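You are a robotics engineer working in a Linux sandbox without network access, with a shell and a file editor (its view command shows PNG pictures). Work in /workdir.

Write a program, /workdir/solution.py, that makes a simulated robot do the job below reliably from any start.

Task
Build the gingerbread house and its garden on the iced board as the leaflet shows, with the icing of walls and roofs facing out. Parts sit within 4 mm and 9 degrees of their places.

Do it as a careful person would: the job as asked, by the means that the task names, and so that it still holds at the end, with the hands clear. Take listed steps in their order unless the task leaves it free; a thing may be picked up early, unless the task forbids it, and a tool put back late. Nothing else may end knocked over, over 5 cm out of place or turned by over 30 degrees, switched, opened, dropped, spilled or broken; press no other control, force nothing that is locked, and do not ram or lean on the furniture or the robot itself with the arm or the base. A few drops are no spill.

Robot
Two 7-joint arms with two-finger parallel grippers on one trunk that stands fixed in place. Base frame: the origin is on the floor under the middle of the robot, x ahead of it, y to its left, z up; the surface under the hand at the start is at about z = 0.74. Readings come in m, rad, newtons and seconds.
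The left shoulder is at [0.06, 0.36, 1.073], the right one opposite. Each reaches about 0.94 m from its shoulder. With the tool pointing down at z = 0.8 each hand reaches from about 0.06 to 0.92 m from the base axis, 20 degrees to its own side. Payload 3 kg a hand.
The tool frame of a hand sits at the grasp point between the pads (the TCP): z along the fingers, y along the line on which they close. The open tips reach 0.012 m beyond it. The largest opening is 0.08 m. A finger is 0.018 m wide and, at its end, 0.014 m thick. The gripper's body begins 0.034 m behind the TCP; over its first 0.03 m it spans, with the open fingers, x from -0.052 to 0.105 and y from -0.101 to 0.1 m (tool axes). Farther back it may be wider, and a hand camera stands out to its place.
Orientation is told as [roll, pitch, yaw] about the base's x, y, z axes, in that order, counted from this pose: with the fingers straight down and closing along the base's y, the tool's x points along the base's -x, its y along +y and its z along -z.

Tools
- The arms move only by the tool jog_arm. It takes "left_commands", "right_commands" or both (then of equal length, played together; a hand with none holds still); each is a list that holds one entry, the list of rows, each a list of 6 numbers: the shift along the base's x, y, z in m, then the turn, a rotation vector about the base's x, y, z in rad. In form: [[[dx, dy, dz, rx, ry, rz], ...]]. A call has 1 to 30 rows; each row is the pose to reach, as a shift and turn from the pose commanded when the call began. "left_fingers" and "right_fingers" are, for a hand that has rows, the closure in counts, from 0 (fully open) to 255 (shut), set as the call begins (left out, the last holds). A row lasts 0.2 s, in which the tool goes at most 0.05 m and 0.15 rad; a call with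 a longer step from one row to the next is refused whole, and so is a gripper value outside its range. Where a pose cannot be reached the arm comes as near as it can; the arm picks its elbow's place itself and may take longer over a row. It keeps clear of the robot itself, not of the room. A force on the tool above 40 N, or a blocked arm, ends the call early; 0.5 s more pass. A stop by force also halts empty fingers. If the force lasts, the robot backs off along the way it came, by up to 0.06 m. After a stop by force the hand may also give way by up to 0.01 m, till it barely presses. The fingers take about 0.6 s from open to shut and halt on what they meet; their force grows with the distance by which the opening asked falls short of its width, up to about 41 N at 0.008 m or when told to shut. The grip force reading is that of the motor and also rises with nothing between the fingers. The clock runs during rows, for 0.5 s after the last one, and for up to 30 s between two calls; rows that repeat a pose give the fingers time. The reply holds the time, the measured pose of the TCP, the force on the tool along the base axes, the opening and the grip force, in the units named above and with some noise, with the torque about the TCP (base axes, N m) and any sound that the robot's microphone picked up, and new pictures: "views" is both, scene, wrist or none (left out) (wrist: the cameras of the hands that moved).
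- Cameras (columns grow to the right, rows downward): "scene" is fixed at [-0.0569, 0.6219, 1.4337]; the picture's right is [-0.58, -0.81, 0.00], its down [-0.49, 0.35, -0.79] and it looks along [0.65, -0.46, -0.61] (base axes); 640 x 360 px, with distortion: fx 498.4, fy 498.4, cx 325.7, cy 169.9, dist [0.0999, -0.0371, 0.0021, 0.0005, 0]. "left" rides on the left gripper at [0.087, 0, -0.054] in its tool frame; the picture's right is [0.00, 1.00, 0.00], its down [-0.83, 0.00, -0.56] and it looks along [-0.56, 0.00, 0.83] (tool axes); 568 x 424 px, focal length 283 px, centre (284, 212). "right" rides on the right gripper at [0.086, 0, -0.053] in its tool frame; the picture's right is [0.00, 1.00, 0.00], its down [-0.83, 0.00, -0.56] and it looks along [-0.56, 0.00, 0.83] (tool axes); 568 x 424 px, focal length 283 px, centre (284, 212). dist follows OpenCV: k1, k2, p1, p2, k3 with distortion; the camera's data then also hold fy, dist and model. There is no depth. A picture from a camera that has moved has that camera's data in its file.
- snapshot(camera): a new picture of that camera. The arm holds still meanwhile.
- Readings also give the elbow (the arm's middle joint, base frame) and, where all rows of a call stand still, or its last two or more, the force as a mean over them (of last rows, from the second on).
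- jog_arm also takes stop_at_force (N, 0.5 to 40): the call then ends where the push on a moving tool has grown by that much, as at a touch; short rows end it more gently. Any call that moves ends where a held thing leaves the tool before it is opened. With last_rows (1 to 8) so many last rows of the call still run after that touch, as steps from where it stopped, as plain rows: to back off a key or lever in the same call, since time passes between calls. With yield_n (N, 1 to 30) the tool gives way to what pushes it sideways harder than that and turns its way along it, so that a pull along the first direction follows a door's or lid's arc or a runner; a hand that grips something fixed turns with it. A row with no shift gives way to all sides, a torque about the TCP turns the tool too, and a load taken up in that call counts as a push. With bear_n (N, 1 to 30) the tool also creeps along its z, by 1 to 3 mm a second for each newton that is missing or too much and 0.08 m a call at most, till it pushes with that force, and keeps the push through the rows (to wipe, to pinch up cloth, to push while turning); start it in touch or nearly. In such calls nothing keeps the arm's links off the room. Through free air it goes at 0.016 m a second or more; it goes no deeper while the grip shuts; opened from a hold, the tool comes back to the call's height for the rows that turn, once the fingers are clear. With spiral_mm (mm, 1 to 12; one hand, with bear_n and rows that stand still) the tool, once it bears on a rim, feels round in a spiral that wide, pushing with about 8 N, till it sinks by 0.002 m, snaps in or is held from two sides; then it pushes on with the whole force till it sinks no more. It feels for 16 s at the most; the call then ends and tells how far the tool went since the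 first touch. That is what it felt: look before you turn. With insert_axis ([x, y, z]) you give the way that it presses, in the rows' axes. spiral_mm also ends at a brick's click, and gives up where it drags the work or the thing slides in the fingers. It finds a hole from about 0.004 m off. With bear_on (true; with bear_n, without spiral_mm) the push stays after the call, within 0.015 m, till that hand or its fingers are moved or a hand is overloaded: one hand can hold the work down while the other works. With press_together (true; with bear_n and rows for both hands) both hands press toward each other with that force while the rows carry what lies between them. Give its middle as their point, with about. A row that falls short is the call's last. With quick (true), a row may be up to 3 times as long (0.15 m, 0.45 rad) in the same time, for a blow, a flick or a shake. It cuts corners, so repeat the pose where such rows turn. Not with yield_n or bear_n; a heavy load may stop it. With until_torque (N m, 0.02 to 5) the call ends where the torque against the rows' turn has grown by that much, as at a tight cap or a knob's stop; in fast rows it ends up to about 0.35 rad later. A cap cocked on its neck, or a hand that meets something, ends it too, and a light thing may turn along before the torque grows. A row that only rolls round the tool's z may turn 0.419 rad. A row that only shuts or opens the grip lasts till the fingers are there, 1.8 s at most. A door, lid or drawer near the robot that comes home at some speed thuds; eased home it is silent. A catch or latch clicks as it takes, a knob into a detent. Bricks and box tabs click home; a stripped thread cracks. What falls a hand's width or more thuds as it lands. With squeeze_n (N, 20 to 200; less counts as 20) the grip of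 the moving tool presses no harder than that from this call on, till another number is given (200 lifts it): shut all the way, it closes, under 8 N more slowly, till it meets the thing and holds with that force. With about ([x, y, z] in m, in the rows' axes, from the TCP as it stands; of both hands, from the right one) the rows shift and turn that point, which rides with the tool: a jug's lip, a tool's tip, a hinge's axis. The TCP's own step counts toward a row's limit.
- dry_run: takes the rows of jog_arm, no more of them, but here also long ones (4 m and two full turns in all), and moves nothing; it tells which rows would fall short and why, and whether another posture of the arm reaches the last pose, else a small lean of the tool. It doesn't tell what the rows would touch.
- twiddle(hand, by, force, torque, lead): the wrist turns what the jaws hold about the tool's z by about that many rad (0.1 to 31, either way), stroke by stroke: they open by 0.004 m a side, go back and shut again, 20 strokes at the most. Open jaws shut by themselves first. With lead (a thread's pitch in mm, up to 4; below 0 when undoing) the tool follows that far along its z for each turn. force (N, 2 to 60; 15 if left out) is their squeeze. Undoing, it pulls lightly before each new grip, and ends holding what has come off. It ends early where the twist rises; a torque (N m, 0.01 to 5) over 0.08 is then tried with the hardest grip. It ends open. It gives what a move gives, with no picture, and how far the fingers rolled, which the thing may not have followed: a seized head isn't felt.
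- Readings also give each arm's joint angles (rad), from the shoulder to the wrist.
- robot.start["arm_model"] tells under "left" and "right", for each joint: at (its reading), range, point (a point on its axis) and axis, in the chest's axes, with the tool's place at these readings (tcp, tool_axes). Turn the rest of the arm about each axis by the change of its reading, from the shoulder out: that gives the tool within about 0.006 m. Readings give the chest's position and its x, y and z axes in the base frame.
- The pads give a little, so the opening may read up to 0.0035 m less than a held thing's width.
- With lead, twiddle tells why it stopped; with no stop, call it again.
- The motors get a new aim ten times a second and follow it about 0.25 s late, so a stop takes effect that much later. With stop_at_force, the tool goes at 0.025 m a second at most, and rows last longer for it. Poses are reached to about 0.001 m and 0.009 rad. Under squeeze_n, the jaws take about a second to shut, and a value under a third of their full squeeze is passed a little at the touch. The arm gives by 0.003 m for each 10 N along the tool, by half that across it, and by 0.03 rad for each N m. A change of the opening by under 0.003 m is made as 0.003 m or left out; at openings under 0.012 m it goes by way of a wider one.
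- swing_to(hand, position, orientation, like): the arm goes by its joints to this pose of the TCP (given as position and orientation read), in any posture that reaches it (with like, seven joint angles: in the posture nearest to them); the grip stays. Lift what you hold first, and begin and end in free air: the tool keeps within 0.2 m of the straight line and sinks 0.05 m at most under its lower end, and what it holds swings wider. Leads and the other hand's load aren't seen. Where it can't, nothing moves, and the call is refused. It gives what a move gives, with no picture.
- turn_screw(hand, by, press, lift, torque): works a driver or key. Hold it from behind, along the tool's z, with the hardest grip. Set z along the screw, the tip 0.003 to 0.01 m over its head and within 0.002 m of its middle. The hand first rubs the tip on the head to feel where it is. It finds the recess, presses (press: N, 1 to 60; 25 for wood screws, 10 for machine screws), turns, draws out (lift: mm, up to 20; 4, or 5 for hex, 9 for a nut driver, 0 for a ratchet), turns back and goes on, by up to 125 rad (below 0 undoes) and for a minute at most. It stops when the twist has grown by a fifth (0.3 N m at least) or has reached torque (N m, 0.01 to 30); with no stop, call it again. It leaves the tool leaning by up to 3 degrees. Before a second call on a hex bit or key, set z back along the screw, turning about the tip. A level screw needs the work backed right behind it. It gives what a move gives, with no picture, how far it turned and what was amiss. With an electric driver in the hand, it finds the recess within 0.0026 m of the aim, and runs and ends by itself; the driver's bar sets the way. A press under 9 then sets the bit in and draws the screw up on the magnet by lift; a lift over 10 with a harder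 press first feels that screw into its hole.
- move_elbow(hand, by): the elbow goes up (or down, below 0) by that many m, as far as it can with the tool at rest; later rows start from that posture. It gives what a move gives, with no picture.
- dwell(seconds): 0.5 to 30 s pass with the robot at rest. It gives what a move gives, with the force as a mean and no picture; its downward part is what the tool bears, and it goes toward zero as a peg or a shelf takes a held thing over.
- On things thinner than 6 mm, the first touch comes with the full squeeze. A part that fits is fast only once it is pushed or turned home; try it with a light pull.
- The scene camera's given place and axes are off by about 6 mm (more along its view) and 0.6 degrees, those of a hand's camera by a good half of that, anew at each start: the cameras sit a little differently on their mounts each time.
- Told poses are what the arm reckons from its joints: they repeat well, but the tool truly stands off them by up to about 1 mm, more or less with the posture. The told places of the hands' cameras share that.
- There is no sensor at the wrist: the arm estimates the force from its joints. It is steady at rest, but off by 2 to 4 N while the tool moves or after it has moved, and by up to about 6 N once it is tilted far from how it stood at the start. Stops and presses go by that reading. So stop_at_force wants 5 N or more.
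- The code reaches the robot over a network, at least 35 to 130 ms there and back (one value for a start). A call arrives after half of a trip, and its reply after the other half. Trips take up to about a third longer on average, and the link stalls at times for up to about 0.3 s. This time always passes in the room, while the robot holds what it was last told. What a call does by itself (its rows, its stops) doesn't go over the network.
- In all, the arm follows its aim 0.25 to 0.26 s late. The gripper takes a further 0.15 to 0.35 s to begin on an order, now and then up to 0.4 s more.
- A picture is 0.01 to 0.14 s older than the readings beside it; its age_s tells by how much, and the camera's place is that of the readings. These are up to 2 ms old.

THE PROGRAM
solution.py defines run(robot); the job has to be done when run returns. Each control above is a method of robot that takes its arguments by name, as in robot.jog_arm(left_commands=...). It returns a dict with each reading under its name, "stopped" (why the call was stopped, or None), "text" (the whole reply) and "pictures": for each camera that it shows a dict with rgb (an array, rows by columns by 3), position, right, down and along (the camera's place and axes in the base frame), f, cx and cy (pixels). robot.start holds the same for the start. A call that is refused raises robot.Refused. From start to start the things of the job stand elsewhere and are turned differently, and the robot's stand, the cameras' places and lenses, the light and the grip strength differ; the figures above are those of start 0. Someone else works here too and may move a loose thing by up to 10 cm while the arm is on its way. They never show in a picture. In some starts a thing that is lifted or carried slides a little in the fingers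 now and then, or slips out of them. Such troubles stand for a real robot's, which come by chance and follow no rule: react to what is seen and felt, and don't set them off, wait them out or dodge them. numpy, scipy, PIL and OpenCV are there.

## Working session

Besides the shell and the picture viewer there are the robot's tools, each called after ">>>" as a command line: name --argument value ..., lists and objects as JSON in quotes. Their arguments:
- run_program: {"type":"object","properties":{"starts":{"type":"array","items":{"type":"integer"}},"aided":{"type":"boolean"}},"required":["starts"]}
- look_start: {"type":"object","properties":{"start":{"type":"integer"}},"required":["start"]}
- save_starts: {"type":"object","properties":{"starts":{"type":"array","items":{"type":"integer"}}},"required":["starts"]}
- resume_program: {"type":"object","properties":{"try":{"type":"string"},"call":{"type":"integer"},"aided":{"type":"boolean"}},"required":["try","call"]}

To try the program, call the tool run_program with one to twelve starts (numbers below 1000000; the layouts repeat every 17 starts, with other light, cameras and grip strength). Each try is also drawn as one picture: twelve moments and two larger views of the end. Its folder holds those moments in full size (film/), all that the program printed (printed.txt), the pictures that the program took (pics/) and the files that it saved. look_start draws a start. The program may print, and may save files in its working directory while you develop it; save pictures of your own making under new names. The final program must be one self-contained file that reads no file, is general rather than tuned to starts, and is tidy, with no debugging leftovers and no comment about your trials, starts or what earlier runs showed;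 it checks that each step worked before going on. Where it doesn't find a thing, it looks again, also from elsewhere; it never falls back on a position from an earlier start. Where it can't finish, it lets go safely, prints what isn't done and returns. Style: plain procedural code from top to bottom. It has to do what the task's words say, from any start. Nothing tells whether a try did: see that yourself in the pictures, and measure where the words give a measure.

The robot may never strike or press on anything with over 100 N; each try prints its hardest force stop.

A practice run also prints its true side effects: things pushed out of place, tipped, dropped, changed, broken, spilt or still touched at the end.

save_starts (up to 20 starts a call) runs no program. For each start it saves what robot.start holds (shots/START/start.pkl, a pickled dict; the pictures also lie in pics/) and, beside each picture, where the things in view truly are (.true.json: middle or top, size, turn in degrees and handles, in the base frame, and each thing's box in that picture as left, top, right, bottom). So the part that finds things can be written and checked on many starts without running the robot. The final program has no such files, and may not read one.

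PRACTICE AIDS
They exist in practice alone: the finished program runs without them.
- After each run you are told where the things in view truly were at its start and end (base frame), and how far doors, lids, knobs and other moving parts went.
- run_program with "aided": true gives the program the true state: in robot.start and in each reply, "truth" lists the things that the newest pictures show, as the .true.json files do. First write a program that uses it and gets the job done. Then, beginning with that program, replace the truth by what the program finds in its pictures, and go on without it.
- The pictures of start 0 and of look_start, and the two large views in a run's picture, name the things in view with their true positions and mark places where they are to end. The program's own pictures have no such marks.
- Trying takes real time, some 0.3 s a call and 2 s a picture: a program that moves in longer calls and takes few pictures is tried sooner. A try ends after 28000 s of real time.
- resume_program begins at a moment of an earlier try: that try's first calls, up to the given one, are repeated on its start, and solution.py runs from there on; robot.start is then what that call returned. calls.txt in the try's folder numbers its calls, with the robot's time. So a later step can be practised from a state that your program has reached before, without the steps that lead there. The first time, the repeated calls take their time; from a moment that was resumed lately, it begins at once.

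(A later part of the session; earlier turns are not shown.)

```bash
cd /workdir && cat src/d_arm.py
```

```text
# ---------------------------------------------------------------------------------------------------
# The arms: their shape, their reach and their moves
# ---------------------------------------------------------------------------------------------------

FULL_OPENING = 80 * MM
SQUEEZE = 20                      # newtons; gingerbread cracks in a harder grip
TOUCH = 7                         # newtons at which a careful move stops
FINGERS_DOWN = np.diag([-1.0, 1.0, -1.0])
PALM = np.array([[(-23, -103, -50), (23, 103, -33)], [(-35, -106, -105), (35, 106, -50)],
                 [(-53, -23, -94), (-30, 23, -42)], [(66, -24, -64), (105, 24, -41)], [(66, -24, -90), (115, 24, -60)],
                 [(30, -12, -115), (90, 12, -66)], [(-50, -50, -250), (50, 50, -105)]]) * MM
FINGER = np.array([[(-9, 0, -10), (9, 14.5, 10.5)], [(-10.5, 0, -22), (10.5, 21, -10)],
                   [(-10.5, 0, -36), (10.5, 27, -22)]]) * MM
LINK_RADIUS = 68 * MM
UPPER_RADIUS = 115 * MM           # of the upper arm and the shoulder
HANDS_APART = 9 * MM              # what a travelling hand keeps from the other one
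OUT_OF_REACH = "out of reach"
ROUTES = [(room * MM, back, rise, draw) for room, back in ((18, 0), (18, 0.06), (8, 0), (8, 0.04))
          for rise in (0, 0.02, 0.04, 0.06, 0.09, 0.12, 0.16, 0.2, 0.26) for draw in (0, 0.3)]
PARKS = [(0.55, 0.2, 0.3), (0.45, 0.3, 0.34), (0.42, 0.04, 0.3), (0.3, 0.4, 0.38)]
SIDESTEPS = np.array([(0, 0.25, 0.05), (0, 0.15, 0), (0.08, 0.1, 0.05), (-0.1, 0.1, 0.1), (0, 0, 0.1), (0, 0.06, 0)])
BOX_CORNERS = np.indices((2, 2, 2)).reshape(3, -1).T


class Dropped(Trouble):
    """The held part has left the fingers."""


def hand_boxes(opening):
    finger = FINGER + (0, min(opening, FULL_OPENING) / 2, 0)
    return np.concatenate([finger, np.sort(finger * (1, -1, 1), axis=1), PALM])


def box_corners(boxes):
    return boxes[:, BOX_CORNERS, [0, 1, 2]].reshape(-1, 3)


def box_points(boxes, spacing):
    grids = [np.stack(np.meshgrid(*[np.linspace(a, b, int((b - a) / spacing) + 2) for a, b in box.T]), -1)
             for box in boxes]
    return np.vstack([grid[np.isclose(grid[..., None, :], box).any((-1, -2))] for grid, box in zip(grids, boxes)])


def tool_pose(job, hand):
    rotation = Rotation.from_euler("xyz", job.reading[hand + "_orientation"]).as_matrix()
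    return frame(rotation @ FINGERS_DOWN, job.reading[hand + "_position"] + job.bias[hand])


def grip_force(job, hand):
    return job.reading[hand + "_grasp_force"]


def joint_angles(job, hand):
    return np.array(job.reading[hand + "_joint angles"])


def plain_posture(joints):
    """The same posture of the arm, with the shoulder turned back if it has swung over."""
    if abs(joints[2]) < np.pi / 2:
        return joints
    return np.r_[joints[0] - np.pi * np.sign(joints[0]), -joints[1], joints[2] - np.pi * np.sign(joints[2]), joints[3:]]


def forward(arm, joints):
    """For rows of joint angles: the tool's poses, and a point on each joint's axis with that axis."""
    moved = np.tile(np.eye(4), (len(joints), 1, 1))
    points, axes = np.zeros((2, len(joints), 7, 3))
    for k, (point, axis) in enumerate(zip(arm["points"], arm["axes"])):
        points[:, k] = moved[:, :3, :3] @ point + moved[:, :3, 3]
        axes[:, k] = moved[:, :3, :3] @ axis
        angle = (joints[:, k] - arm["at"][k])[:, None, None]
        cross = np.cross(np.eye(3), axis)
        step = np.tile(np.eye(4), (len(joints), 1, 1))
        step[:, :3, :3] += np.sin(angle) * cross + (1 - np.cos(angle)) * (cross @ cross)
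        step[:, :3, 3] = point - step[:, :3, :3] @ point
        moved = moved @ step
    return moved @ arm["tool"], points, axes


def read_arm(start, hand):
    model = start["arm_model"][hand]
    chest = frame(np.array(start["chest axes"]).T, start["chest position"])
    ranges = np.array(model["range"])
    limits = ranges + (0.1, -0.1)
    limits[3, 0], limits[5, 0] = 0.66, 0.2     # short of the stretched elbow and the stretched wrist
    return dict(at=np.array(model["at"]), limits=limits, ranges=ranges, points=carry(chest, np.array(model["point"])),
                axes=unit(np.array(model["axis"]) @ chest[:3, :3].T),
                tool=chest @ frame(Rotation.from_matrix(np.array(model["tool_axes"]).T).as_matrix(), model["tcp"]))


def solve_joints(arm, poses, joints=None, bounds="limits"):
    """Joint angles for each of the poses, and a cost of that posture: infinite where there is none."""
    low, high = arm[bounds].T
    if not len(poses):
        return np.zeros((0, 7)), np.zeros(0)
    if joints is None:
        wrist = poses[:, :3, 3] - 0.2 * poses[:, :3, 2] - arm["points"][0]
        swing = -np.arctan2(wrist[:, 1], wrist[:, 0])
        upright = poses[:, :3, :3] @ FINGERS_DOWN
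        roll = np.arctan2(upright[:, 1, 0] - upright[:, 0, 1], upright[:, 0, 0] + upright[:, 1, 1]) + swing
        middle = (low[6] + high[6]) / 2
        joints = np.tile([0, 0.4, 0, 1.8, 0, 1.0, 0], (len(poses), 1))
        joints[:, 0], joints[:, 6] = swing, (roll - middle + np.pi) % (2 * np.pi) - np.pi + middle
    joints = np.clip(joints, low, high)
    ease = np.array([1, 1, 0.25, 1, 1, 1, 1])
    solved, active = np.zeros(len(poses), bool), np.arange(len(poses))
    for _ in range(30):
        tools, points, axes = forward(arm, joints[active])
        miss = np.c_[(poses[active, :3, 3] - tools[:, :3, 3]) * 3, rotation_vector(poses[active] @ inverse(tools))]
        done = np.linalg.norm(miss, axis=1) < 0.003
        solved[active[done]] = True
        effect = np.concatenate([np.cross(axes, tools[:, None, :3, 3] - points) * 3, axes], 2)[~done]
        active, miss = active[~done], miss[~done]
        if not len(active):
            break
        weighted = effect * ease[:, None]
        step = (weighted @ np.linalg.solve(np.swapaxes(effect, 1, 2) @ weighted + 0.002 * np.eye(6),
                                           miss[..., None]))[..., 0]
        step /= np.maximum(np.abs(step).max(1, keepdims=True) / 0.4, 1)
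        joints[active] = np.clip(joints[active] + step, low, high)
    room = np.minimum(joints - low, high - joints)
    cost = np.sum(np.maximum(1 - room / 0.4, 0) ** 2, 1) + 0.15 * (joints[:, 2] ** 2 + joints[:, 4] ** 2)
    return joints, np.where(solved, cost, np.inf)


def link_balls(arm, joints):
    """For rows of joint angles, the middles of balls that cover the forearm and the wrist."""
    _, points, _ = forward(arm, joints)
    forearm = [points[:, 3] + (points[:, 5] - points[:, 3]) * share for share in np.linspace(0, 1, 6)]
    return np.stack(forearm + [points[:, 6]], 1)


def surroundings(job, without=(), other_than=None):
    """What a hand has to keep clear of: points with a margin each, and the big flat things.

    Where the hand is named, that includes the other arm. While a part is missing, it includes all the room
    in which that part could stand."""
    things = [thing for thing in standing_things(job) if not among(thing, without)]
    groups = [(carry(thing["pose"], thing["shape"]["skin"]), thing.get("margin", 0)) for thing in things]
    if other_than:
        other = OTHER[other_than]
        groups += hand_points(tool_pose(job, other), job.reading[other + "_opening"], HANDS_APART)
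        forearm = link_balls(job.arms[other], joint_angles(job, other)[None])[0]
        groups += [(forearm, LINK_RADIUS), (np.linspace(job.arms[other]["points"][1], forearm[0], 4)[:3], UPPER_RADIUS)]
        if job.held[other]:
            groups.append((carry(job.held[other]["pose"], job.held[other]["shape"]["skin"]), 3 * MM))
    floor = job.table + UNSEEN_HEIGHT * bool(missing_parts(job))
    return gather(floor, groups, [thing for thing in things if thing["shape"]["radius"] > 0.15])


@cache
def hand_skin(millimetres):
    """Points on the fingers and points on the palm, for an opening in whole millimetres."""
    boxes = hand_boxes(millimetres * MM)
    return box_points(boxes[:6], 7 * MM), box_points(boxes[6:], 18 * MM)


def hand_points(pose, opening, margin=2 * MM):
    fingers, palm = hand_skin(round(opening / MM))
    return [(carry(pose, fingers), margin), (carry(pose, palm), margin + 10 * MM)]


def gather(table, groups, slabs=()):
    groups = [(np.full((1, 3), -9.0), 0)] + groups
    return SimpleNamespace(points=np.vstack([points for points, _ in groups]), table=table, slabs=slabs,
                           margins=np.concatenate([np.full(len(points), margin) for points, margin in groups]))


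def boxes_clearance(around, pose, boxes, horizon=25 * MM):
    """How far the boxes, given in the frame of the pose, stay from the surroundings, up to the horizon."""
    local = pose[:3, :3].T @ around.points.T - (pose[:3, 3] @ pose[:3, :3])[:, None]
    beyond = np.maximum(boxes[:, 0].min(0)[:, None] - local, local - boxes[:, 1].max(0)[:, None])
    near = np.flatnonzero(beyond.max(0) < horizon + around.margins)
    corners = carry(pose, box_corners(boxes))
    gaps = [horizon, corners[:, 2].min() - around.table]
    gaps += [box_distance(slab["shape"]["box"][None], carry(inverse(slab["pose"]), corners)).min()
             - slab.get("margin", 0) for slab in around.slabs]
    if len(near):
        gaps.append((box_distance(boxes, local[:, near].T) - around.margins[near]).min())
    return min(gaps)


def links_clearance(around, balls):
    gaps = np.linalg.norm(around.points[::4, None] - balls[-3:], axis=2).min(1) - around.margins[::4]
    wide = around.margins >= LINK_RADIUS
    arms = np.linalg.norm(around.points[wide, None] - balls, axis=2).min(initial=1) - LINK_RADIUS
    return min(gaps.min(), arms, balls[:, 2].min() - around.table) - LINK_RADIUS


def setbacks_at(job, hand, tools, radius):
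    """For each pose of the tool, how often things have gone wrong with the hand about there."""
    return sum((np.abs(tools - tool)[:, :3] < (0.35, 0.35, 0.35, radius)).all((1, 2)) for tool in job.setbacks[hand])


def rows_to(job, hand, poses):
    """The poses as rows of a call: shifts and turns from the pose that the hand was last sent to."""
    rows = np.c_[poses[:, :3, 3] - job.aim[hand][:3, 3], rotation_vector(poses @ inverse(job.aim[hand]))]
    for last, row in zip(rows, rows[1:]):
        long_way = row[3:] - 2 * np.pi * unit(row[3:])
        if np.linalg.norm(long_way - last[3:]) < np.linalg.norm(row[3:] - last[3:]):
            row[3:] = long_way
    return rows


def blend(a, b, share):
    rotation = turn(*rotation_vector(b @ inverse(a)) * share) @ a
    return frame(rotation[:3, :3], a[:3, 3] + (b[:3, 3] - a[:3, 3]) * share)


def subdivide(start, poses, step, swing):
    """A path from the start through the poses, in steps no longer than step that turn no more than swing."""
    path = []
    for a, b in zip([start] + list(poses), poses):
        distance, angle = gap_between(a, b)
        count = int(max(distance / step, angle / swing)) + 1
        path += [blend(a, b, (k + 1) / count) for k in range(count)]


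def jog(job, hand, poses, **options):
    """One call of jog_arm. Keeps track of where the hand was sent, and of what it holds."""
    options[hand + "_commands"] = [rows_to(job, hand, poses).tolist()]
    try:
        job.reading = job.robot.jog_arm(squeeze_n=SQUEEZE, **options)
    except job.robot.Refused as refusal:
        raise Blocked(f"a move of the {hand} hand was refused: {refusal}") from None
    now, stopped = tool_pose(job, hand), job.reading["stopped"]
    lag = np.r_[poses[-1][:3, 3] - now[:3, 3], rotation_vector(poses[-1] @ inverse(now))]
    bounds = np.repeat([0.6 * MM, 0.006], 3)
    lag = np.zeros(6) if stopped else np.clip(lag, -bounds, bounds)
    job.aim[hand] = frame((turn(*lag[3:]) @ now)[:3, :3], now[:3, 3] + lag[:3])
    part = job.held[hand]
    if part:
        part["pose"] = shifted(now @ job.in_hand[hand], job.sag[hand])
        if job.reading[hand + "_opening"] < 2 * MM or grip_force(job, hand) < 0.7:
            job.held[hand] = None
            raise Dropped(f"the {part['kind']} slipped out of the {hand} hand")
        if "left the tool" in str(stopped):
            raise Trouble(f"the {part['kind']} has swung in the {hand} hand")
    return stopped


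def follow(job, hand, poses, step, **options):
    """Moves the hand through the poses. Gives why it was stopped, if it was."""
    path = subdivide(job.aim[hand], poses, step, 0.11)
    while len(path):
        turned = np.linalg.norm(rows_to(job, hand, path[:30])[:, 3:], axis=1)
        count = np.argmax(turned > 2.2) if turned.max() > 2.2 else 30
        stopped = jog(job, hand, path[:count], **options)
        if stopped:
            return stopped
        if (np.array(gap_between(job.aim[hand], path[:count][-1])) > (4 * MM, 0.03)).any():
            return OUT_OF_REACH
        path = path[count:]
    return None


def set_opening(job, hand, opening):
    """Opens the fingers that far, or shuts them on what lies between them, and waits till they are there."""
    counts = int(round(255 * (1 - np.clip(opening / FULL_OPENING, 0, 1))))
    jog(job, hand, job.aim[hand][None], **{hand + "_fingers": counts})
    for _ in range(4):
        before = job.reading[hand + "_opening"]
        if opening and abs(before - opening) < 1.5 * MM:
            break
        jog(job, hand, job.aim[hand][None])
        if abs(job.reading[hand + "_opening"] - before) < 0.4 * MM:
            break
    return job.reading[hand + "_opening"]


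def robot_agrees(job, hand, path):
    """Asks the robot whether it can take the hand along the path."""
    picks = np.unique(np.linspace(len(path) - 1, 0, 30).round().astype(int))
    try:
        reply = job.robot.dry_run(**{hand + "_commands": [rows_to(job, hand, path)[picks].tolist()]})
    except job.robot.Refused:
        return False
    return "fall short" not in reply["text"]


def path_is_clear(job, hand, path, seeds, around, opening, room):
    """Whether the hand, its arm and its load keep that much room along the path. They may have less at its ends."""
    joints, cost = solve_joints(job.arms[hand], path, seeds, "ranges")
    if not np.isfinite(cost[2:]).all():
        return False
    balls, boxes, part = link_balls(job.arms[hand], joints), hand_boxes(opening), job.held[hand]
    tests = [lambda k: boxes_clearance(around, path[k], boxes), lambda k: links_clearance(around, balls[k])]
    if part:
        tests.append(lambda k: boxes_clearance(around, path[k] @ job.in_hand[hand], part["shape"]["box"][None]))
    along = np.r_[0, np.cumsum(np.linalg.norm(np.diff(path[:, :3, 3], axis=0), axis=1))]
    growth = 300 * room ** 2
    for test in tests:
        needed = np.minimum(test(0) + growth * along, test(-1) + growth * (along[-1] - along))
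        needed = np.minimum(needed - 1 * MM, room)
        if test(-1) < -1 * MM or any(test(k) < needed[k] for k in np.argsort(np.abs(along - along[-1] / 2))):
            return False
    return True


def find_route(job, hand, goal, around, opening):
    """Stretches that take the hand to the goal: straight if that is free, else back, up, across and down."""
    arm, start = job.arms[hand], job.aim[hand]
    target, cost = solve_joints(arm, goal[None])
    if not np.isfinite(cost[0]):
        return None
    now = plain_posture(joint_angles(job, hand))
    count = int(max(np.abs(target - now).max() / 0.1, gap_between(start, goal)[0] / 0.02)) + 2
    shares = np.linspace(0, 1, count + 1)[1:]
    joints = now + (target - now) * shares[:, None]
    across = forward(arm, joints)[0]
    across[-1] = goal
    lowest, asked = min(start[2, 3], goal[2, 3]), 0
    for room, back, rise, draw in ROUTES:
        backs = [pose @ shift(z=-back) for pose in (start, goal)]
        ends = [shifted(pose, max(lowest + rise - pose[2, 3], 0) * (UP + draw * unit(arm["points"][0] - pose[:3, 3])))
                for pose in backs]
        across[:, :3, 3] = ends[0][:3, 3] + (ends[1][:3, 3] - ends[0][:3, 3]) * shares[:, None]
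        across[:, :3, 3] += np.outer(np.sin(np.pi * shares), unit(arm["points"][0] - across[count // 2, :3, 3])) * draw / 5
        stretches = [subdivide(start, [backs[0], ends[0]], 15 * MM, 1), across,
                     subdivide(ends[1], [backs[1], goal], 15 * MM, 1)]
        path = np.concatenate([start[None], *stretches])
        seeds = np.concatenate([np.tile(now, (len(stretches[0]) + 1, 1)), joints, np.tile(target, (len(stretches[2]), 1))])
        if asked < 8 and path_is_clear(job, hand, path, seeds, around, opening, room):
            asked += 1
            if robot_agrees(job, hand, path):
                thinned = across[np.unique(np.linspace(count - 1, 0, max(count // 2, 1)).round().astype(int))]
                return [backs[:1], ends[:1], list(thinned), backs[1:], [goal]]
    return None


def try_travel(job, hand, goal, opening=None):
    """Takes the hand to the goal by a clear route, if there is one. Empty fingers narrow before, or widen after."""
    now = job.reading[hand + "_opening"]
    opening = now if opening is None else opening
    route = find_route(job, hand, goal, surroundings(job, other_than=hand), min(now, opening))
    if route is None:
        return False
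    if opening < now - 1 * MM:
        set_opening(job, hand, opening)
    for stretch in route:
        if gap_between(job.aim[hand], stretch[-1])[0] > 1.5 * MM or gap_between(job.aim[hand], stretch[-1])[1] > 0.015:
            stopped = follow(job, hand, stretch, 30 * MM if job.held[hand] else 45 * MM)
            if stopped == OUT_OF_REACH:
                raise Blocked(f"the {hand} hand falls short on its way")
            if stopped:
                job.doubts.append(np.r_[job.aim[hand][:2, 3], job.table + 0.03])
                raise Trouble(f"the {hand} hand was stopped on its way: {stopped}")
    if opening > now + 1 * MM:
        set_opening(job, hand, opening)
    return True


def park(job, hand):
    """Takes the hand to its own side, well above the table. A load stays over the table, and low."""
    shoulder = job.arms[hand]["points"][0]
    goals = [frame(FINGERS_DOWN, (shoulder[0] + ahead, shoulder[1] + SIDE[hand] * out, job.table + height))
             for ahead, out, height in PARKS]
    if job.held[hand]:
        goals = [frame(rotation, carry(job.board["pose"], np.array([-0.05, SIDE[hand] * out, 0.2])))
                 for rotation in (job.aim[hand][:3, :3], FINGERS_DOWN) for out in (0.2, 0.3)]
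    for _ in range(3):
        if any(gap_between(job.aim[hand], goal)[0] < 5 * MM or try_travel(job, hand, goal) for goal in goals):
            if not job.held[hand] and is_twisted(job, hand):
                untwist(job, hand)
            return True
        if not step_aside(job, hand):
            break
    return False


def step_aside(job, hand):
    """Draws the hand straight toward its own side, without turning it. Gives whether there was room for that."""
    around, opening = surroundings(job, other_than=hand), job.reading[hand + "_opening"]
    for way in SIDESTEPS * (1, SIDE[hand], 1):
        path = subdivide(job.aim[hand], [job.aim[hand], shifted(job.aim[hand], way)], 15 * MM, 1)
        seeds = np.tile(joint_angles(job, hand), (len(path), 1))
        if path_is_clear(job, hand, path, seeds, around, opening, 8 * MM) and robot_agrees(job, hand, path):
            return not follow(job, hand, path[-1:], 30 * MM)
    return False


def is_twisted(job, hand):
    return np.abs(joint_angles(job, hand)[[0, 2, 4]]).max() > 2


def untwist(job, hand):
    """Brings the parked arm back to its usual posture."""
    usual = solve_joints(job.arms[hand], job.aim[hand][None])[0][0]
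    try:
        job.reading = job.robot.swing_to(hand=hand, position=list(job.reading[hand + "_position"]),
                                         orientation=list(job.reading[hand + "_orientation"]), like=usual.tolist())
    except job.robot.Refused:
        return
    job.aim[hand] = tool_pose(job, hand)


def travel(job, hand, goal, opening=None):
    """Takes the hand to the goal. The other hand makes way if it has to."""
    if try_travel(job, hand, goal, opening):
        return
    if not job.held[OTHER[hand]] and park(job, OTHER[hand]) and try_travel(job, hand, goal, opening):
        return
    if not (park(job, hand) and try_travel(job, hand, goal, opening)):
        raise Blocked(f"the {hand} hand finds no way")
```

```bash
cd /workdir && cat src/j_work.py src/z_main.py
```

```text
# ---------------------------------------------------------------------------------------------------
# Taking, passing and placing a part
# ---------------------------------------------------------------------------------------------------

ABOVE_MOUTH = 3 * MM              # where a part stops for a last look before it goes in
ABOVE_SEAT = 0.6 * MM             # where it is let go: a part that is pressed down springs over
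PRESSED = 1 * MM                  # but a fir that hangs by its points would be dragged along by the opening fingers
THIN = 7 * MM                     # a grip narrower than this is on a plate's faces
GIVE = 0.8 * MM                   # how much thinner a part looks in a light grip, unless it is held by its faces
STIFFNESS = 26 / MM               # and the newtons by which it is squeezed thinner still
FEEL = np.array([(0, 0), (0, 1), (0, -1), (1, 0), (-1, 0), (0, 0), (1, 1), (-1, -1), (1, -1), (-1, 1),
                 (0, 2), (0, -2), (2, 0), (-2, 0), (3.5, 0), (-3.5, 0)]) * 0.9 * MM


def viewpoints_on(job, hold, shape, keep_off):
    """The free hand's viewpoints on the hold's stop, from another side than the camera of the hand that works there."""
    hand, stop = OTHER[hold.hand], hold.stop
    tool = stop.pose @ hold.grip
    target = carry(stop.pose, shape["middle"]) + stop.up * stop.rise / 2
    cameras = cameras_around(target, np.array([0.19, 0.24, 0.3, 0.38]))
    own = unit(target - (tool @ job.lens[hold.hand])[:3, 3])
    cost = 1.5 * (cameras.along @ own) ** 2 + 1.5 * np.abs(np.log(cameras.distance / 0.19)) + 0.1 * np.abs(cameras.roll)
    cost += np.abs(cameras.dip - 35 * DEG) + shape["plate"] * (1 - np.abs(cameras.along @ stop.pose[:3, 1]))
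    wrist = link_balls(job.arms[hold.hand], hold.joints[None])[0, -1]
    cost += 4 * np.maximum(SIDE[hand] * (wrist[1] - cameras.poses[:, 1, 3]), 0)
    points = carry(shifted(stop.pose, stop.up * (stop.rise + ABOVE_MOUTH)), shape["skin"][::7])
    points = np.vstack([points, points - stop.up * stop.rise])
    blockers = [(thing["shape"]["faces"], thing["pose"]) for thing in parts_near(job, target, 0.2)]
    hand_faces = [face for box in hand_boxes(hold.width) for face in box_faces(box)]
    blockers.append((hand_faces, shifted(tool, stop.up * stop.rise)))
    own_room = gather(job.table, room_taken(job, hold, shape))
    return viewpoints(job, hand, cameras, cost, points, blockers, [own_room, *keep_off])


def places_to_show(job, part, hold):
    """The hold itself and then, for a plate held by its faces, the same grip at some heights over its stop."""
    yield hold
    for height in (0.05, 0.09, 0.13) if hold.width < THIN else ():
        above = make_stop(shifted(hold.stop.pose, height * UP), 0, RELEASE)
        yield from holds_at(job, hold.hand, [hold], [above], surroundings(job, [part]), 2 * MM).values()


def watch(job, part, hold, before=()):
    """Aims the free hand's camera at the hold's stop, or over it if the part would be hidden there.

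    While other holds come before that one, the hand rather waits than takes a poor viewpoint."""
    hand, shape, poor = OTHER[hold.hand], part["shape"], []
    keep_off = [gather(job.table, room_taken(job, each, shape)) for each in (hold, *before)]
    for shown in places_to_show(job, part, hold):
        choices = viewpoints_on(job, shown, shape, keep_off)
        poor = poor or choices
        if aim_camera(job, hand, [each for each in choices if each.hidden < (0.6 if hold.width < THIN else 0.85)]):
            break
    else:
        shown = not before and aim_camera(job, hand, poor) and hold
    job.watching = shown and SimpleNamespace(hand=hand, aim=job.aim[hand], pose=hold.stop.pose,
                                             shown=None if shown is hold else shown.stop.pose)
    if not (job.watching or park(job, hand)):
        raise Blocked(f"the {hand} hand cannot make way")


def is_watching(job, hold):
    now = job.watching
    return (now and now.hand == OTHER[hold.hand] and gap_between(now.pose, hold.stop.pose)[0] < 0.01
            and gap_between(now.aim, job.aim[now.hand])[0] < 0.01)


def is_hidden(part, view):
    return pixel_index(view, carry(part["pose"], part["shape"]["skin"]))[1].mean() < 0.3


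def swung_poses(job, shape, pose, tool, views):
    """By its colour, the poses to which a held part has most likely swung between the pads."""
    moves = np.tile(np.eye(4), (4000, 1, 1))
    moves[:, :3, :3] = Rotation.from_euler("y", job.random.uniform(-np.pi, np.pi, (len(moves), 1))).as_matrix()
    moves[:, [0, 2], 3] = job.random.normal(0, 7 * MM, (len(moves), 2))
    poses = tool @ moves @ inverse(tool) @ pose
    return distinct(shape, poses, colour_score(shape, poses, views, 80, 0.7)[0], 5, 5 * MM)


def fit_held(job, hand, views, felt=False):
    """Fits the part that the hand holds. It may have slid and turned between the pads.

    The hand's own camera sees a plate edge on. That view alone can't tell how far it has slid.
    Where the part was felt to go into its seat, it takes a sure fit to say otherwise."""
    part, shape = job.held[hand], job.held[hand]["shape"]
    if job.width[hand] > THIN:
        squeezed = GIVE + min(grip_force(job, hand), SQUEEZE) / STIFFNESS
        shape = squashed(shape, inverse(job.in_hand[hand]), 1 - squeezed / job.width[hand])
    tool = shifted(tool_pose(job, hand), job.sag[hand])
    play = 1 if job.width[hand] < THIN else 3
    spread = np.array([4 * MM, play * 0.3 * MM, 4 * MM, play * 0.005, 0.07, play * 0.005])
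    pose, views = tool @ job.in_hand[hand], [in_scene(job, view, [part]) for view in views]
    blind = job.width[hand] < THIN and is_hidden(part, views[1])
    fit = tracked_fit(job, shape, pose, views, spread, tool, 0 if blind else 20)
    if fit.sureness < LIKELY and not blind:
        swung = max((tracked_fit(job, shape, start, views, spread, tool, 4)
                     for start in swung_poses(job, shape, pose, tool, views)), key=lambda each: each.sureness * each.merit)
        fit = swung if swung.sureness > SURE and swung.merit > fit.merit else fit
    if felt and fit.sureness < SURE and fit.colour > 0.5:
        return
    if is_doubtful(fit):
        raise Trouble(f"the {part['kind']} is not seen well in the {hand} hand")
    part["pose"], job.in_hand[hand] = fit.pose, inverse(tool) @ fit.pose


def both_views(job, hand):
    return [on_board(job, take_view(job, each)) for each in (hand, OTHER[hand])]


def measure_held(job, hand, felt=False):
    """Sees with both cameras where the held part is against the board."""
    views = both_views(job, hand)
    job.sag[hand] = views[0]["sag"]
    fit_held(job, hand, views, felt)


def measure_at(job, part, hold):
    """Measures the held part over the hold's stop. If it is hidden there, it is first held up to the watching hand."""
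    hand, hover = hold.hand, shifted(hold.stop.pose, hold.stop.lift)
    if not is_watching(job, hold):
        watch(job, part, hold)
    shown = job.watching.shown if job.watching else None
    if shown is not None and try_travel(job, hand, shown @ inverse(job.in_hand[hand])):
        measure_held(job, hand)
        travel(job, hand, hover @ inverse(job.in_hand[hand]))
    measure_held(job, hand)


def sees_load(job, hand):
    """Looks at the held part, wherever the hand is. Gives whether it was seen."""
    part = job.held[hand]
    try:
        measure_at(job, part, SimpleNamespace(hand=hand, grip=inverse(job.in_hand[hand]), width=job.width[hand], cost=0,
                                              joints=joint_angles(job, hand), stop=make_stop(part["pose"], 0, RELEASE)))
    except Trouble as trouble:
        print(trouble)
        return False
    return True


def squeeze(job, hand, shape, width, least):
    """Closes the fingers on a part of about that width. Gives the opening at which they hold it, or 0.

    Only a plate's faces bear the whole squeeze. Elsewhere the fingers go just far enough to press lightly.
    They make no step under 3 mm, so they come to a slightly narrower opening by way of a wider one."""
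    if width < THIN:
        return set_opening(job, hand, 0)
    under, stride, enough = (2 * MM, 1.2 * MM, 2) if "soft" in shape else (3.5 * MM, 3.2 * MM, 4)
    for count, opening in enumerate(np.arange(width - under, least - under, -stride)):
        if count and stride < 3 * MM:
            set_opening(job, hand, opening + 7 * MM)
        set_opening(job, hand, opening)
        if grip_force(job, hand) > enough:
            return job.reading[hand + "_opening"]
    return 0


def ease_grip(job, hand):
    """Lets a hand hold its part lightly, for the squeezes of two hands add up."""
    if grip_force(job, hand) > 14:
        set_opening(job, hand, job.reading[hand + "_opening"] - 0.9 * MM)


def close_on(job, part, hold, tool):
    """Comes in along the fingers, with care, and shuts them on the part."""
    hand = hold.hand
    stopped = follow(job, hand, [tool @ shift(z=-35 * MM), tool @ shift(z=-15 * MM)], 5 * MM, stop_at_force=TOUCH)
    stopped = stopped or follow(job, hand, [tool], 2 * MM, stop_at_force=TOUCH)
    if stopped and gap_between(job.aim[hand], tool)[0] < 4 * MM:
        stopped = follow(job, hand, [job.aim[hand] @ shift(z=-0.7 * MM)], 2 * MM)
    if not stopped:
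        if job.held[OTHER[hand]] is part:
            ease_grip(job, OTHER[hand])
        low, high = hold.width + np.array((-20, 20) if hasattr(hold, "rough") else (-7.5, 2.5)) * MM
        low = max(low, 2.5 * MM)
        if low < squeeze(job, hand, part["shape"], hold.width, low) < high:
            short = (inverse(tool_pose(job, hand)) @ tool)[:3, 3] * (1, 0, 1)
            job.held[hand], job.width[hand], job.sag[hand] = part, hold.width, np.zeros(3)
            job.in_hand[hand] = shifted(inverse(hold.grip), short)
            return
        stopped = f"the fingers shut to {job.reading[hand + '_opening'] / MM:.0f} mm"
        set_opening(job, hand, free_opening(part["shape"], hold.grip, hold.width, SPARE))
    follow(job, hand, [tool @ shift(z=-STAND_OFF)], 10 * MM)
    raise Trouble(f"the {hand} hand did not get hold of the {part['kind']}: {stopped}")


def approach(job, part, hold, pose):
    """Takes the hand to where it waits before it grips the part at this pose, with the fingers just wide enough."""
    opening = free_opening(part["shape"], hold.grip, hold.width, hold.stop.spare if hasattr(hold, "stop") else SPARE)
    travel(job, hold.hand, pose @ hold.grip @ shift(z=-STAND_OFF), opening)


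def seen_change(job, part, hand):
    """How the resting part truly lies against its known pose, as the hand sees it from close by.

    If the view speaks against that pose, it is trouble. But not for a second time, when a look all round has found
    the part there again."""
    shape, views = part["shape"], [in_scene(job, take_view(job, hand), [part])]
    spread = np.array([2 * MM, 2 * MM, 0.5 * MM, 0.015, 0.015, 0.03])
    fit = tracked_fit(job, shape, part["pose"], views, spread, shift(*middle_of(part)), 6)
    if is_doubtful(fit) or misfit(shape, fit.pose, part["pose"])[0] > 5 * MM:
        if np.linalg.norm(part.get("doubted", 0) - middle_of(part)) < 2 * MM:
            return np.eye(4)
        part["doubted"] = middle_of(part)
        raise Trouble(f"the {part['kind']} is not seen where it was")
    change = fit.pose @ inverse(part["pose"])
    return shift(*carry(change, middle_of(part)) - middle_of(part)) if is_round(shape) else change


def feel_along(job, hand, poses, step, force=TOUCH):
    """Moves a hand with its load till it touches something. The free hand makes way if the arms come too close."""
    other, stopped = OTHER[hand], follow(job, hand, poses, step, stop_at_force=force)
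    if stopped == OUT_OF_REACH and "other arm" in job.reading["text"]:
        job.setbacks[other] += [job.aim[other]] * 2
        if park(job, other):
            stopped = follow(job, hand, poses[-1:], step, stop_at_force=force)
    return stopped


def take(job, part, hold):
    """Looks at the resting part, grips it and lifts it."""
    hand, stop = hold.hand, hold.stop
    change = seen_change(job, part, hand)
    part["pose"] = change @ part["pose"]
    close_on(job, part, hold, change @ stop.pose @ hold.grip)
    stopped = feel_along(job, hand, [shifted(job.aim[hand], stop.lift)], 5 * MM, 2 * TOUCH)
    if stopped:
        let_go(job, hand, RELEASE)
        raise Trouble(f"the {part['kind']} is stuck: {stopped}")


def let_go(job, hand, spare):
    """Opens the fingers a little, and draws them back."""
    shape, job.held[hand] = job.held[hand]["shape"], None
    set_opening(job, hand, free_opening(shape, inverse(job.in_hand[hand]), job.width[hand], spare))
    follow(job, hand, [job.aim[hand] @ shift(z=-STAND_OFF)], 8 * MM)


def set_down(job, hand):
    """Lowers the held part onto a free spot of the table, however it hangs in the fingers, and lets go."""
    if not job.held[OTHER[hand]]:
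        park(job, OTHER[hand])
    any(try_travel(job, hand, shifted(tool, HOVER * UP)) for tool in laying_poses(job, hand))
    part, tips = job.held[hand], carry(job.aim[hand], box_corners(hand_boxes(job.width[hand] + SPARE)))
    height = min(lowest_corner(part["shape"], part["pose"][None])[0], tips[:, 2].min() - 1 * MM) - job.table
    follow(job, hand, [shifted(job.aim[hand], (1 * MM - height) * UP)], 2 * MM, stop_at_force=TOUCH)
    let_go(job, hand, SPARE)


def hand_over(job, part, giver, taker, meeting):
    """Passes the part from the giving hand to the taker's hold."""
    park(job, taker.hand)
    travel(job, giver, meeting @ inverse(job.in_hand[giver]))
    approach(job, part, taker, meeting)
    job.sag[giver] = np.zeros(3)
    fit_held(job, giver, [take_view(job, hand) for hand in (giver, taker.hand)])
    if not hands_fit_together(SimpleNamespace(grip=inverse(job.in_hand[giver]), width=job.width[giver]), taker):
        raise Trouble(f"the {part['kind']} has slid in the {giver} hand")
    close_on(job, part, taker, part["pose"] @ taker.grip)
    let_go(job, giver, SPARE)
    park(job, giver)


def bring_to(job, hand, pose):
    """The tool's pose that brings the held part to this pose. The hand first turns, if that is worth it."""
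    part = job.held[hand]
    pose = nearest_twin(part["shape"], part["pose"], pose)
    if gap_between(pose, part["pose"])[1] * part["shape"]["radius"] > 0.4 * MM:
        turned = frame(pose[:3, :3], part["pose"][:3, 3] + 1 * MM * UP) @ inverse(job.in_hand[hand])
        follow(job, hand, [turned], 5 * MM)
    return frame(job.aim[hand][:3, :3], tool_pose(job, hand)[:3, 3] + pose[:3, 3] - part["pose"][:3, 3])


def put(job, part, hold):
    """Carries the part to the hold's stop, sets it in by sight and touch, and lets go."""
    hand, stop, shape = hold.hand, hold.stop, part["shape"]
    travel(job, hand, shifted(stop.pose, stop.lift) @ inverse(job.in_hand[hand]))
    measure_at(job, part, hold)
    around, drop = surroundings(job, [part]), stop.up * (stop.rise + ABOVE_MOUTH)
    short = -PRESSED if "pointed" in shape and hold.width > THIN else ABOVE_SEAT
    for count, feel in enumerate(FEEL @ turn(z=-heading_of(stop.pose))[:2, :3]):
        if count % 5 == 2 or job.watching and not is_watching(job, hold):
            measure_at(job, part, hold)
        if stop_clearance(around, stop.pose @ inverse(job.in_hand[hand]), hold.width, stop) < -1 * MM:
            raise Trouble(f"the {part['kind']} has slid too far in the {hand} hand")
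        mouth = shifted(stop.pose, drop + feel)
        for _ in range(3):
            feel_along(job, hand, [bring_to(job, hand, mouth)], 4 * MM)
            measure_held(job, hand)
            if corner_gap(shape, part["pose"], mouth) < 2 * MM:
                break
        above = bring_to(job, hand, mouth)
        if feel_along(job, hand, [above, shifted(above, short * stop.up - drop)], 2 * MM):
            follow(job, hand, [shifted(job.aim[hand], short * UP)], 2 * MM)
        measure_held(job, hand, corner_gap(shape, part["pose"], stop.pose) < 2.5 * MM)
        if is_home(part, stop):
            roomy = stop_clearance(around, job.aim[hand], hold.width, make_stop(stop.pose, 0, SPARE)) > 2.5 * MM
            let_go(job, hand, SPARE if roomy else RELEASE)
            part["pose"] = stop.rest if is_round(shape) else part["pose"]
            return
        feel_along(job, hand, [shifted(above, 2 * MM * stop.up)], 5 * MM, 2 * TOUCH)
    job.doubts.append(stop.pose[:3, 3])
    raise Trouble(f"the {part['kind']} does not go in")


def corner_gap(shape, pose, goal):
    """The farthest that any corner of the part is from where it should be."""
    corners = [carry(each, shape["corners"]) for each in (pose, nearest_twin(shape, pose, goal))]
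    return np.linalg.norm(corners[0] - corners[1], axis=1).max()


def is_home(part, stop):
    """Whether the held part may be let go at the stop. What is halfway into its slot or hole drops in by itself."""
    shape, pose = part["shape"], part["pose"]
    leeway = 4.8 * MM if shape["plate"] and stop.rise == SLOT_DEPTH else 3.5 * MM
    return corner_gap(shape, pose, stop.pose) < leeway or is_round(shape) and corner_gap(shape, pose, stop.rest) < 6.5 * MM


def check_placed(job, part, hand):
    """Sees how the part that was just let go has come to rest, and whether its neighbours have stayed."""
    views = both_views(job, hand)
    if part["shape"]["plate"] and is_hidden(part, in_scene(job, views[1], [part])):
        views = look_around(job, middle_of(part), ((-60, 40), (0, 50))) or views
    fit = tracked_fit(job, part["shape"], part["pose"], [in_scene(job, view, [part]) for view in views],
                      np.repeat([2 * MM, 0.04], 3), shift(*middle_of(part)), 8)
    if is_doubtful(fit):
        raise Trouble(f"the {part['kind']} has not stayed where it was let go")
    part["pose"] = settled(job, part["shape"], fit.pose)
    glance_over(job, views)


def move_part(job, part, plan):
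    """Makes one leg of the part's way. Holds and viewpoints that led to trouble are noted as setbacks."""
    hand = plan.first.hand
    try:
        if not job.held[hand]:
            for each in HANDS:
                if is_twisted(job, each):
                    park(job, each)
            approach(job, part, plan.first, plan.first.stop.pose)
            if plan.last:
                watch(job, part, plan.last, [plan.first])
            elif not park(job, OTHER[hand]):
                raise Blocked(f"the {OTHER[hand]} hand cannot make way")
            take(job, part, plan.first)
        if plan.last:
            put(job, part, plan.last)
            check_placed(job, part, hand)
        elif hasattr(plan.first, "rough"):
            set_down(job, hand)
        else:
            hand_over(job, part, hand, plan.taker, plan.meeting)
    except Trouble:
        job.setbacks[hand] += [hold.stop.pose @ hold.grip for hold in (plan.first, plan.last) if hasattr(hold, "stop")]
        job.setbacks[OTHER[hand]].append(job.aim[OTHER[hand]])
        job.watching = None
        raise


def push(job, part, plan):
    """Slides the part along the table with a finger."""
    hand = plan.hand
    park(job, OTHER[hand])
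    travel(job, hand, plan.start @ shift(z=-STAND_OFF), plan.opening)
    follow(job, hand, [plan.start, shifted(plan.start, plan.stroke)], 3 * MM, stop_at_force=TOUCH)
    follow(job, hand, [shifted(job.aim[hand], -0.1 * plan.stroke) @ shift(z=-STAND_OFF)], 8 * MM)
    part["pose"] = shifted(part["pose"], plan.stroke)
    return True
# ---------------------------------------------------------------------------------------------------
# The job
# ---------------------------------------------------------------------------------------------------

LEGS = 16                         # how many moves are spent on one step at the most


class Stuck(Trouble):
    """No move toward a step was found."""


def new_job(robot):
    """All that the program knows, at the start."""
    def each_hand(make):
        return {hand: make(hand) for hand in HANDS}

    start = robot.start
    job = SimpleNamespace(robot=robot, reading=start, random=np.random.default_rng(1), table=0.74,
                          board=None, leaflet=None, fixtures=[], overview=[], doubts=[], watching=None,
                          parts=[dict(kind=step["kind"], shape=SHAPES[step["kind"]], pose=None) for step in STEPS],
                          held=dict.fromkeys(HANDS), in_hand={}, width={}, sag={},
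                          setbacks=each_hand(lambda hand: []), arms=each_hand(lambda hand: read_arm(start, hand)),
                          mount=dict.fromkeys(HANDS, np.eye(4)), offset=dict.fromkeys(HANDS, np.zeros(3)),
                          bias=dict.fromkeys(HANDS, np.zeros(3)), balance=dict.fromkeys(HANDS, (1, 1, 1)))
    job.aim = each_hand(lambda hand: tool_pose(job, hand))
    job.lens = each_hand(lambda hand: inverse(job.aim[hand]) @ make_view(start["pictures"][hand])["told"])
    return job


def goal_on_supports(job, step):
    """The step's goal, shifted toward where the parts that it rests on truly stand."""
    goal = job.board["pose"] @ step["pose"]
    mouth = goal[:3, 3] + step["rise"] * UP / 2
    offsets = [np.zeros(3)]
    for support in [each for each in STEPS if each["name"] in step["rests_on"]]:
        part = part_in_place(job, support)
        meant = nearest_twin(part["shape"], part["pose"], job.board["pose"] @ support["pose"])
        offsets += [carry(part["pose"] @ inverse(meant), mouth) - mouth] * 2
    return shifted(goal, np.mean(offsets, 0) * (1, 1, 0))


def done_steps(job):
    """The parts that are in place on all that they need, by the names of their steps."""
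    done = {}
    for step in STEPS:
        part = part_in_place(job, step)
        if part and step["needs"] <= set(done):
            done[step["name"]] = part
    return done


def ready_steps(job):
    """The steps that are not done, but could be."""
    done = set(done_steps(job))
    return [step for step in STEPS if step["name"] not in done and step["needs"] <= done]


def is_stray(job, part):
    """Whether a spare part lies on the board, but not next to a place that is ready for it."""
    return floor_height(job, middle_of(part)) > job.table and not any(
        misfit(part["shape"], part["pose"], job.board["pose"] @ step["pose"])[0] < 8 * MM
        for step in ready_steps(job) if step["kind"] == part["kind"])


def spare_parts(job):
    return [part for part in resting_parts(job) if not among(part, done_steps(job).values())]


def next_move(job, step):
    """The part to move for this step, and its stops. What lies astray on the board is cleared off first."""
    goal, spare = goal_on_supports(job, step), spare_parts(job)
    held = [part for part in job.held.values() if part]
    strays = sorted((part for part in spare if is_stray(job, part)), key=lambda part: -middle_of(part)[2])
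    fitting = sorted((part for part in spare if part["kind"] == step["kind"]),
                     key=lambda part: np.linalg.norm(middle_of(part) - goal[:3, 3]))
    if not held + strays + fitting:
        raise Stuck(f"no {step['kind']} was found")
    part = (held + strays + fitting)[0]
    if part["kind"] == step["kind"] and all(stray is part for stray in strays):
        return part, goal_stops(part["shape"], goal, step["rise"])
    return part, waiting_stops(job, part, surroundings(job, [part]))


def make_room(job, part, stops):
    """Where no way leads to the stops: sets a neighbour aside, or brings the part out to a better place."""
    other, plan = clearing_plan(job, part, stops, spare_parts(job))
    if plan:
        return carry_out(job, other, plan)
    if all_holds(job, grips_of(part["shape"]), stops, surroundings(job, [part])):
        plan = find_plan(job, part, other_stops(job, part)) or turning_plan(job, part)
        if plan:
            return carry_out(job, part, plan)
        part["cornered"] = part.get("cornered", 0) + 1
        ways = [(rough_plan, carry_out), (pushing_plan, push)]
        for planner, mover in ways if part["cornered"] % 3 else ways[::-1]:
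            plan = planner(job, part)
            if plan:
                return mover(job, part, plan) and look_after(job, part, True)
    look_after(job, part, False)
    raise Stuck(f"no way was found to move the {part['kind']}")


def carry_out(job, part, plan):
    """Moves the part by the plan, and gives whether that went well. If something may have moved, it looks again."""
    try:
        move_part(job, part, plan)
    except Trouble as trouble:
        print(trouble)
        holders = [hand for hand in HANDS if job.held[hand]]
        if not (isinstance(trouble, Blocked) or holders and sees_load(job, holders[0])):
            empty_hands(job)
            look_after(job, part, bool(holders) or isinstance(trouble, Dropped))
        return False
    return True


def work_on(job, step):
    """One move toward the step."""
    holding = any(job.held.values())
    if missing_parts(job) and not holding:
        find_parts(job, [job.board["pose"][:3, 3]])
    part, stops = next_move(job, step)
    plan = find_plan(job, part, stops) or holding and find_plan(job, part, other_stops(job, part))
    if plan:
        carry_out(job, part, plan)
    elif holding:
        empty_hands(job)
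        look_after(job, part, True)
    else:
        make_room(job, part, stops)


def empty_hands(job):
    for hand in HANDS:
        if job.held[hand]:
            set_down(job, hand)


def clear_hands(job):
    for hand in HANDS + HANDS[:1]:
        park(job, hand)


def build(job):
    """Works through the leaflet's steps in their order, and goes back to any that has come undone."""
    legs = dict.fromkeys([step["name"] for step in STEPS], 0)
    looked_over = False
    while True:
        steps = [step for step in ready_steps(job) if legs[step["name"]] < LEGS]
        try:
            if job.doubts:
                find_parts(job, [job.doubts.pop(0)])
            elif steps:
                legs[steps[0]["name"]] += 1
                looked_over = False
                work_on(job, steps[0])
            elif looked_over:
                return
            else:
                looked_over = True
                looks = (-80, 35), (-25, 35), (10, 70)
                glance_over(job, look_around(job, job.board["pose"][:3, 3] + 0.03 * UP, looks, 0.26), 0.4)
        except Trouble as trouble:
            print(trouble)
            if isinstance(trouble, Stuck):
                legs[steps[0]["name"]] += 4


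def run(robot):
    job = new_job(robot)
    for stages in ((survey, build), (empty_hands,), (clear_hands,)):
        try:
            for stage in stages:
                stage(job)
        except Trouble as trouble:
            print(trouble)
    undone = [step["name"] for step in STEPS if not (job.board and step["name"] in done_steps(job))]
    print("Not done: " + ", ".join(undone) if undone else "The house and its garden are built.")
```

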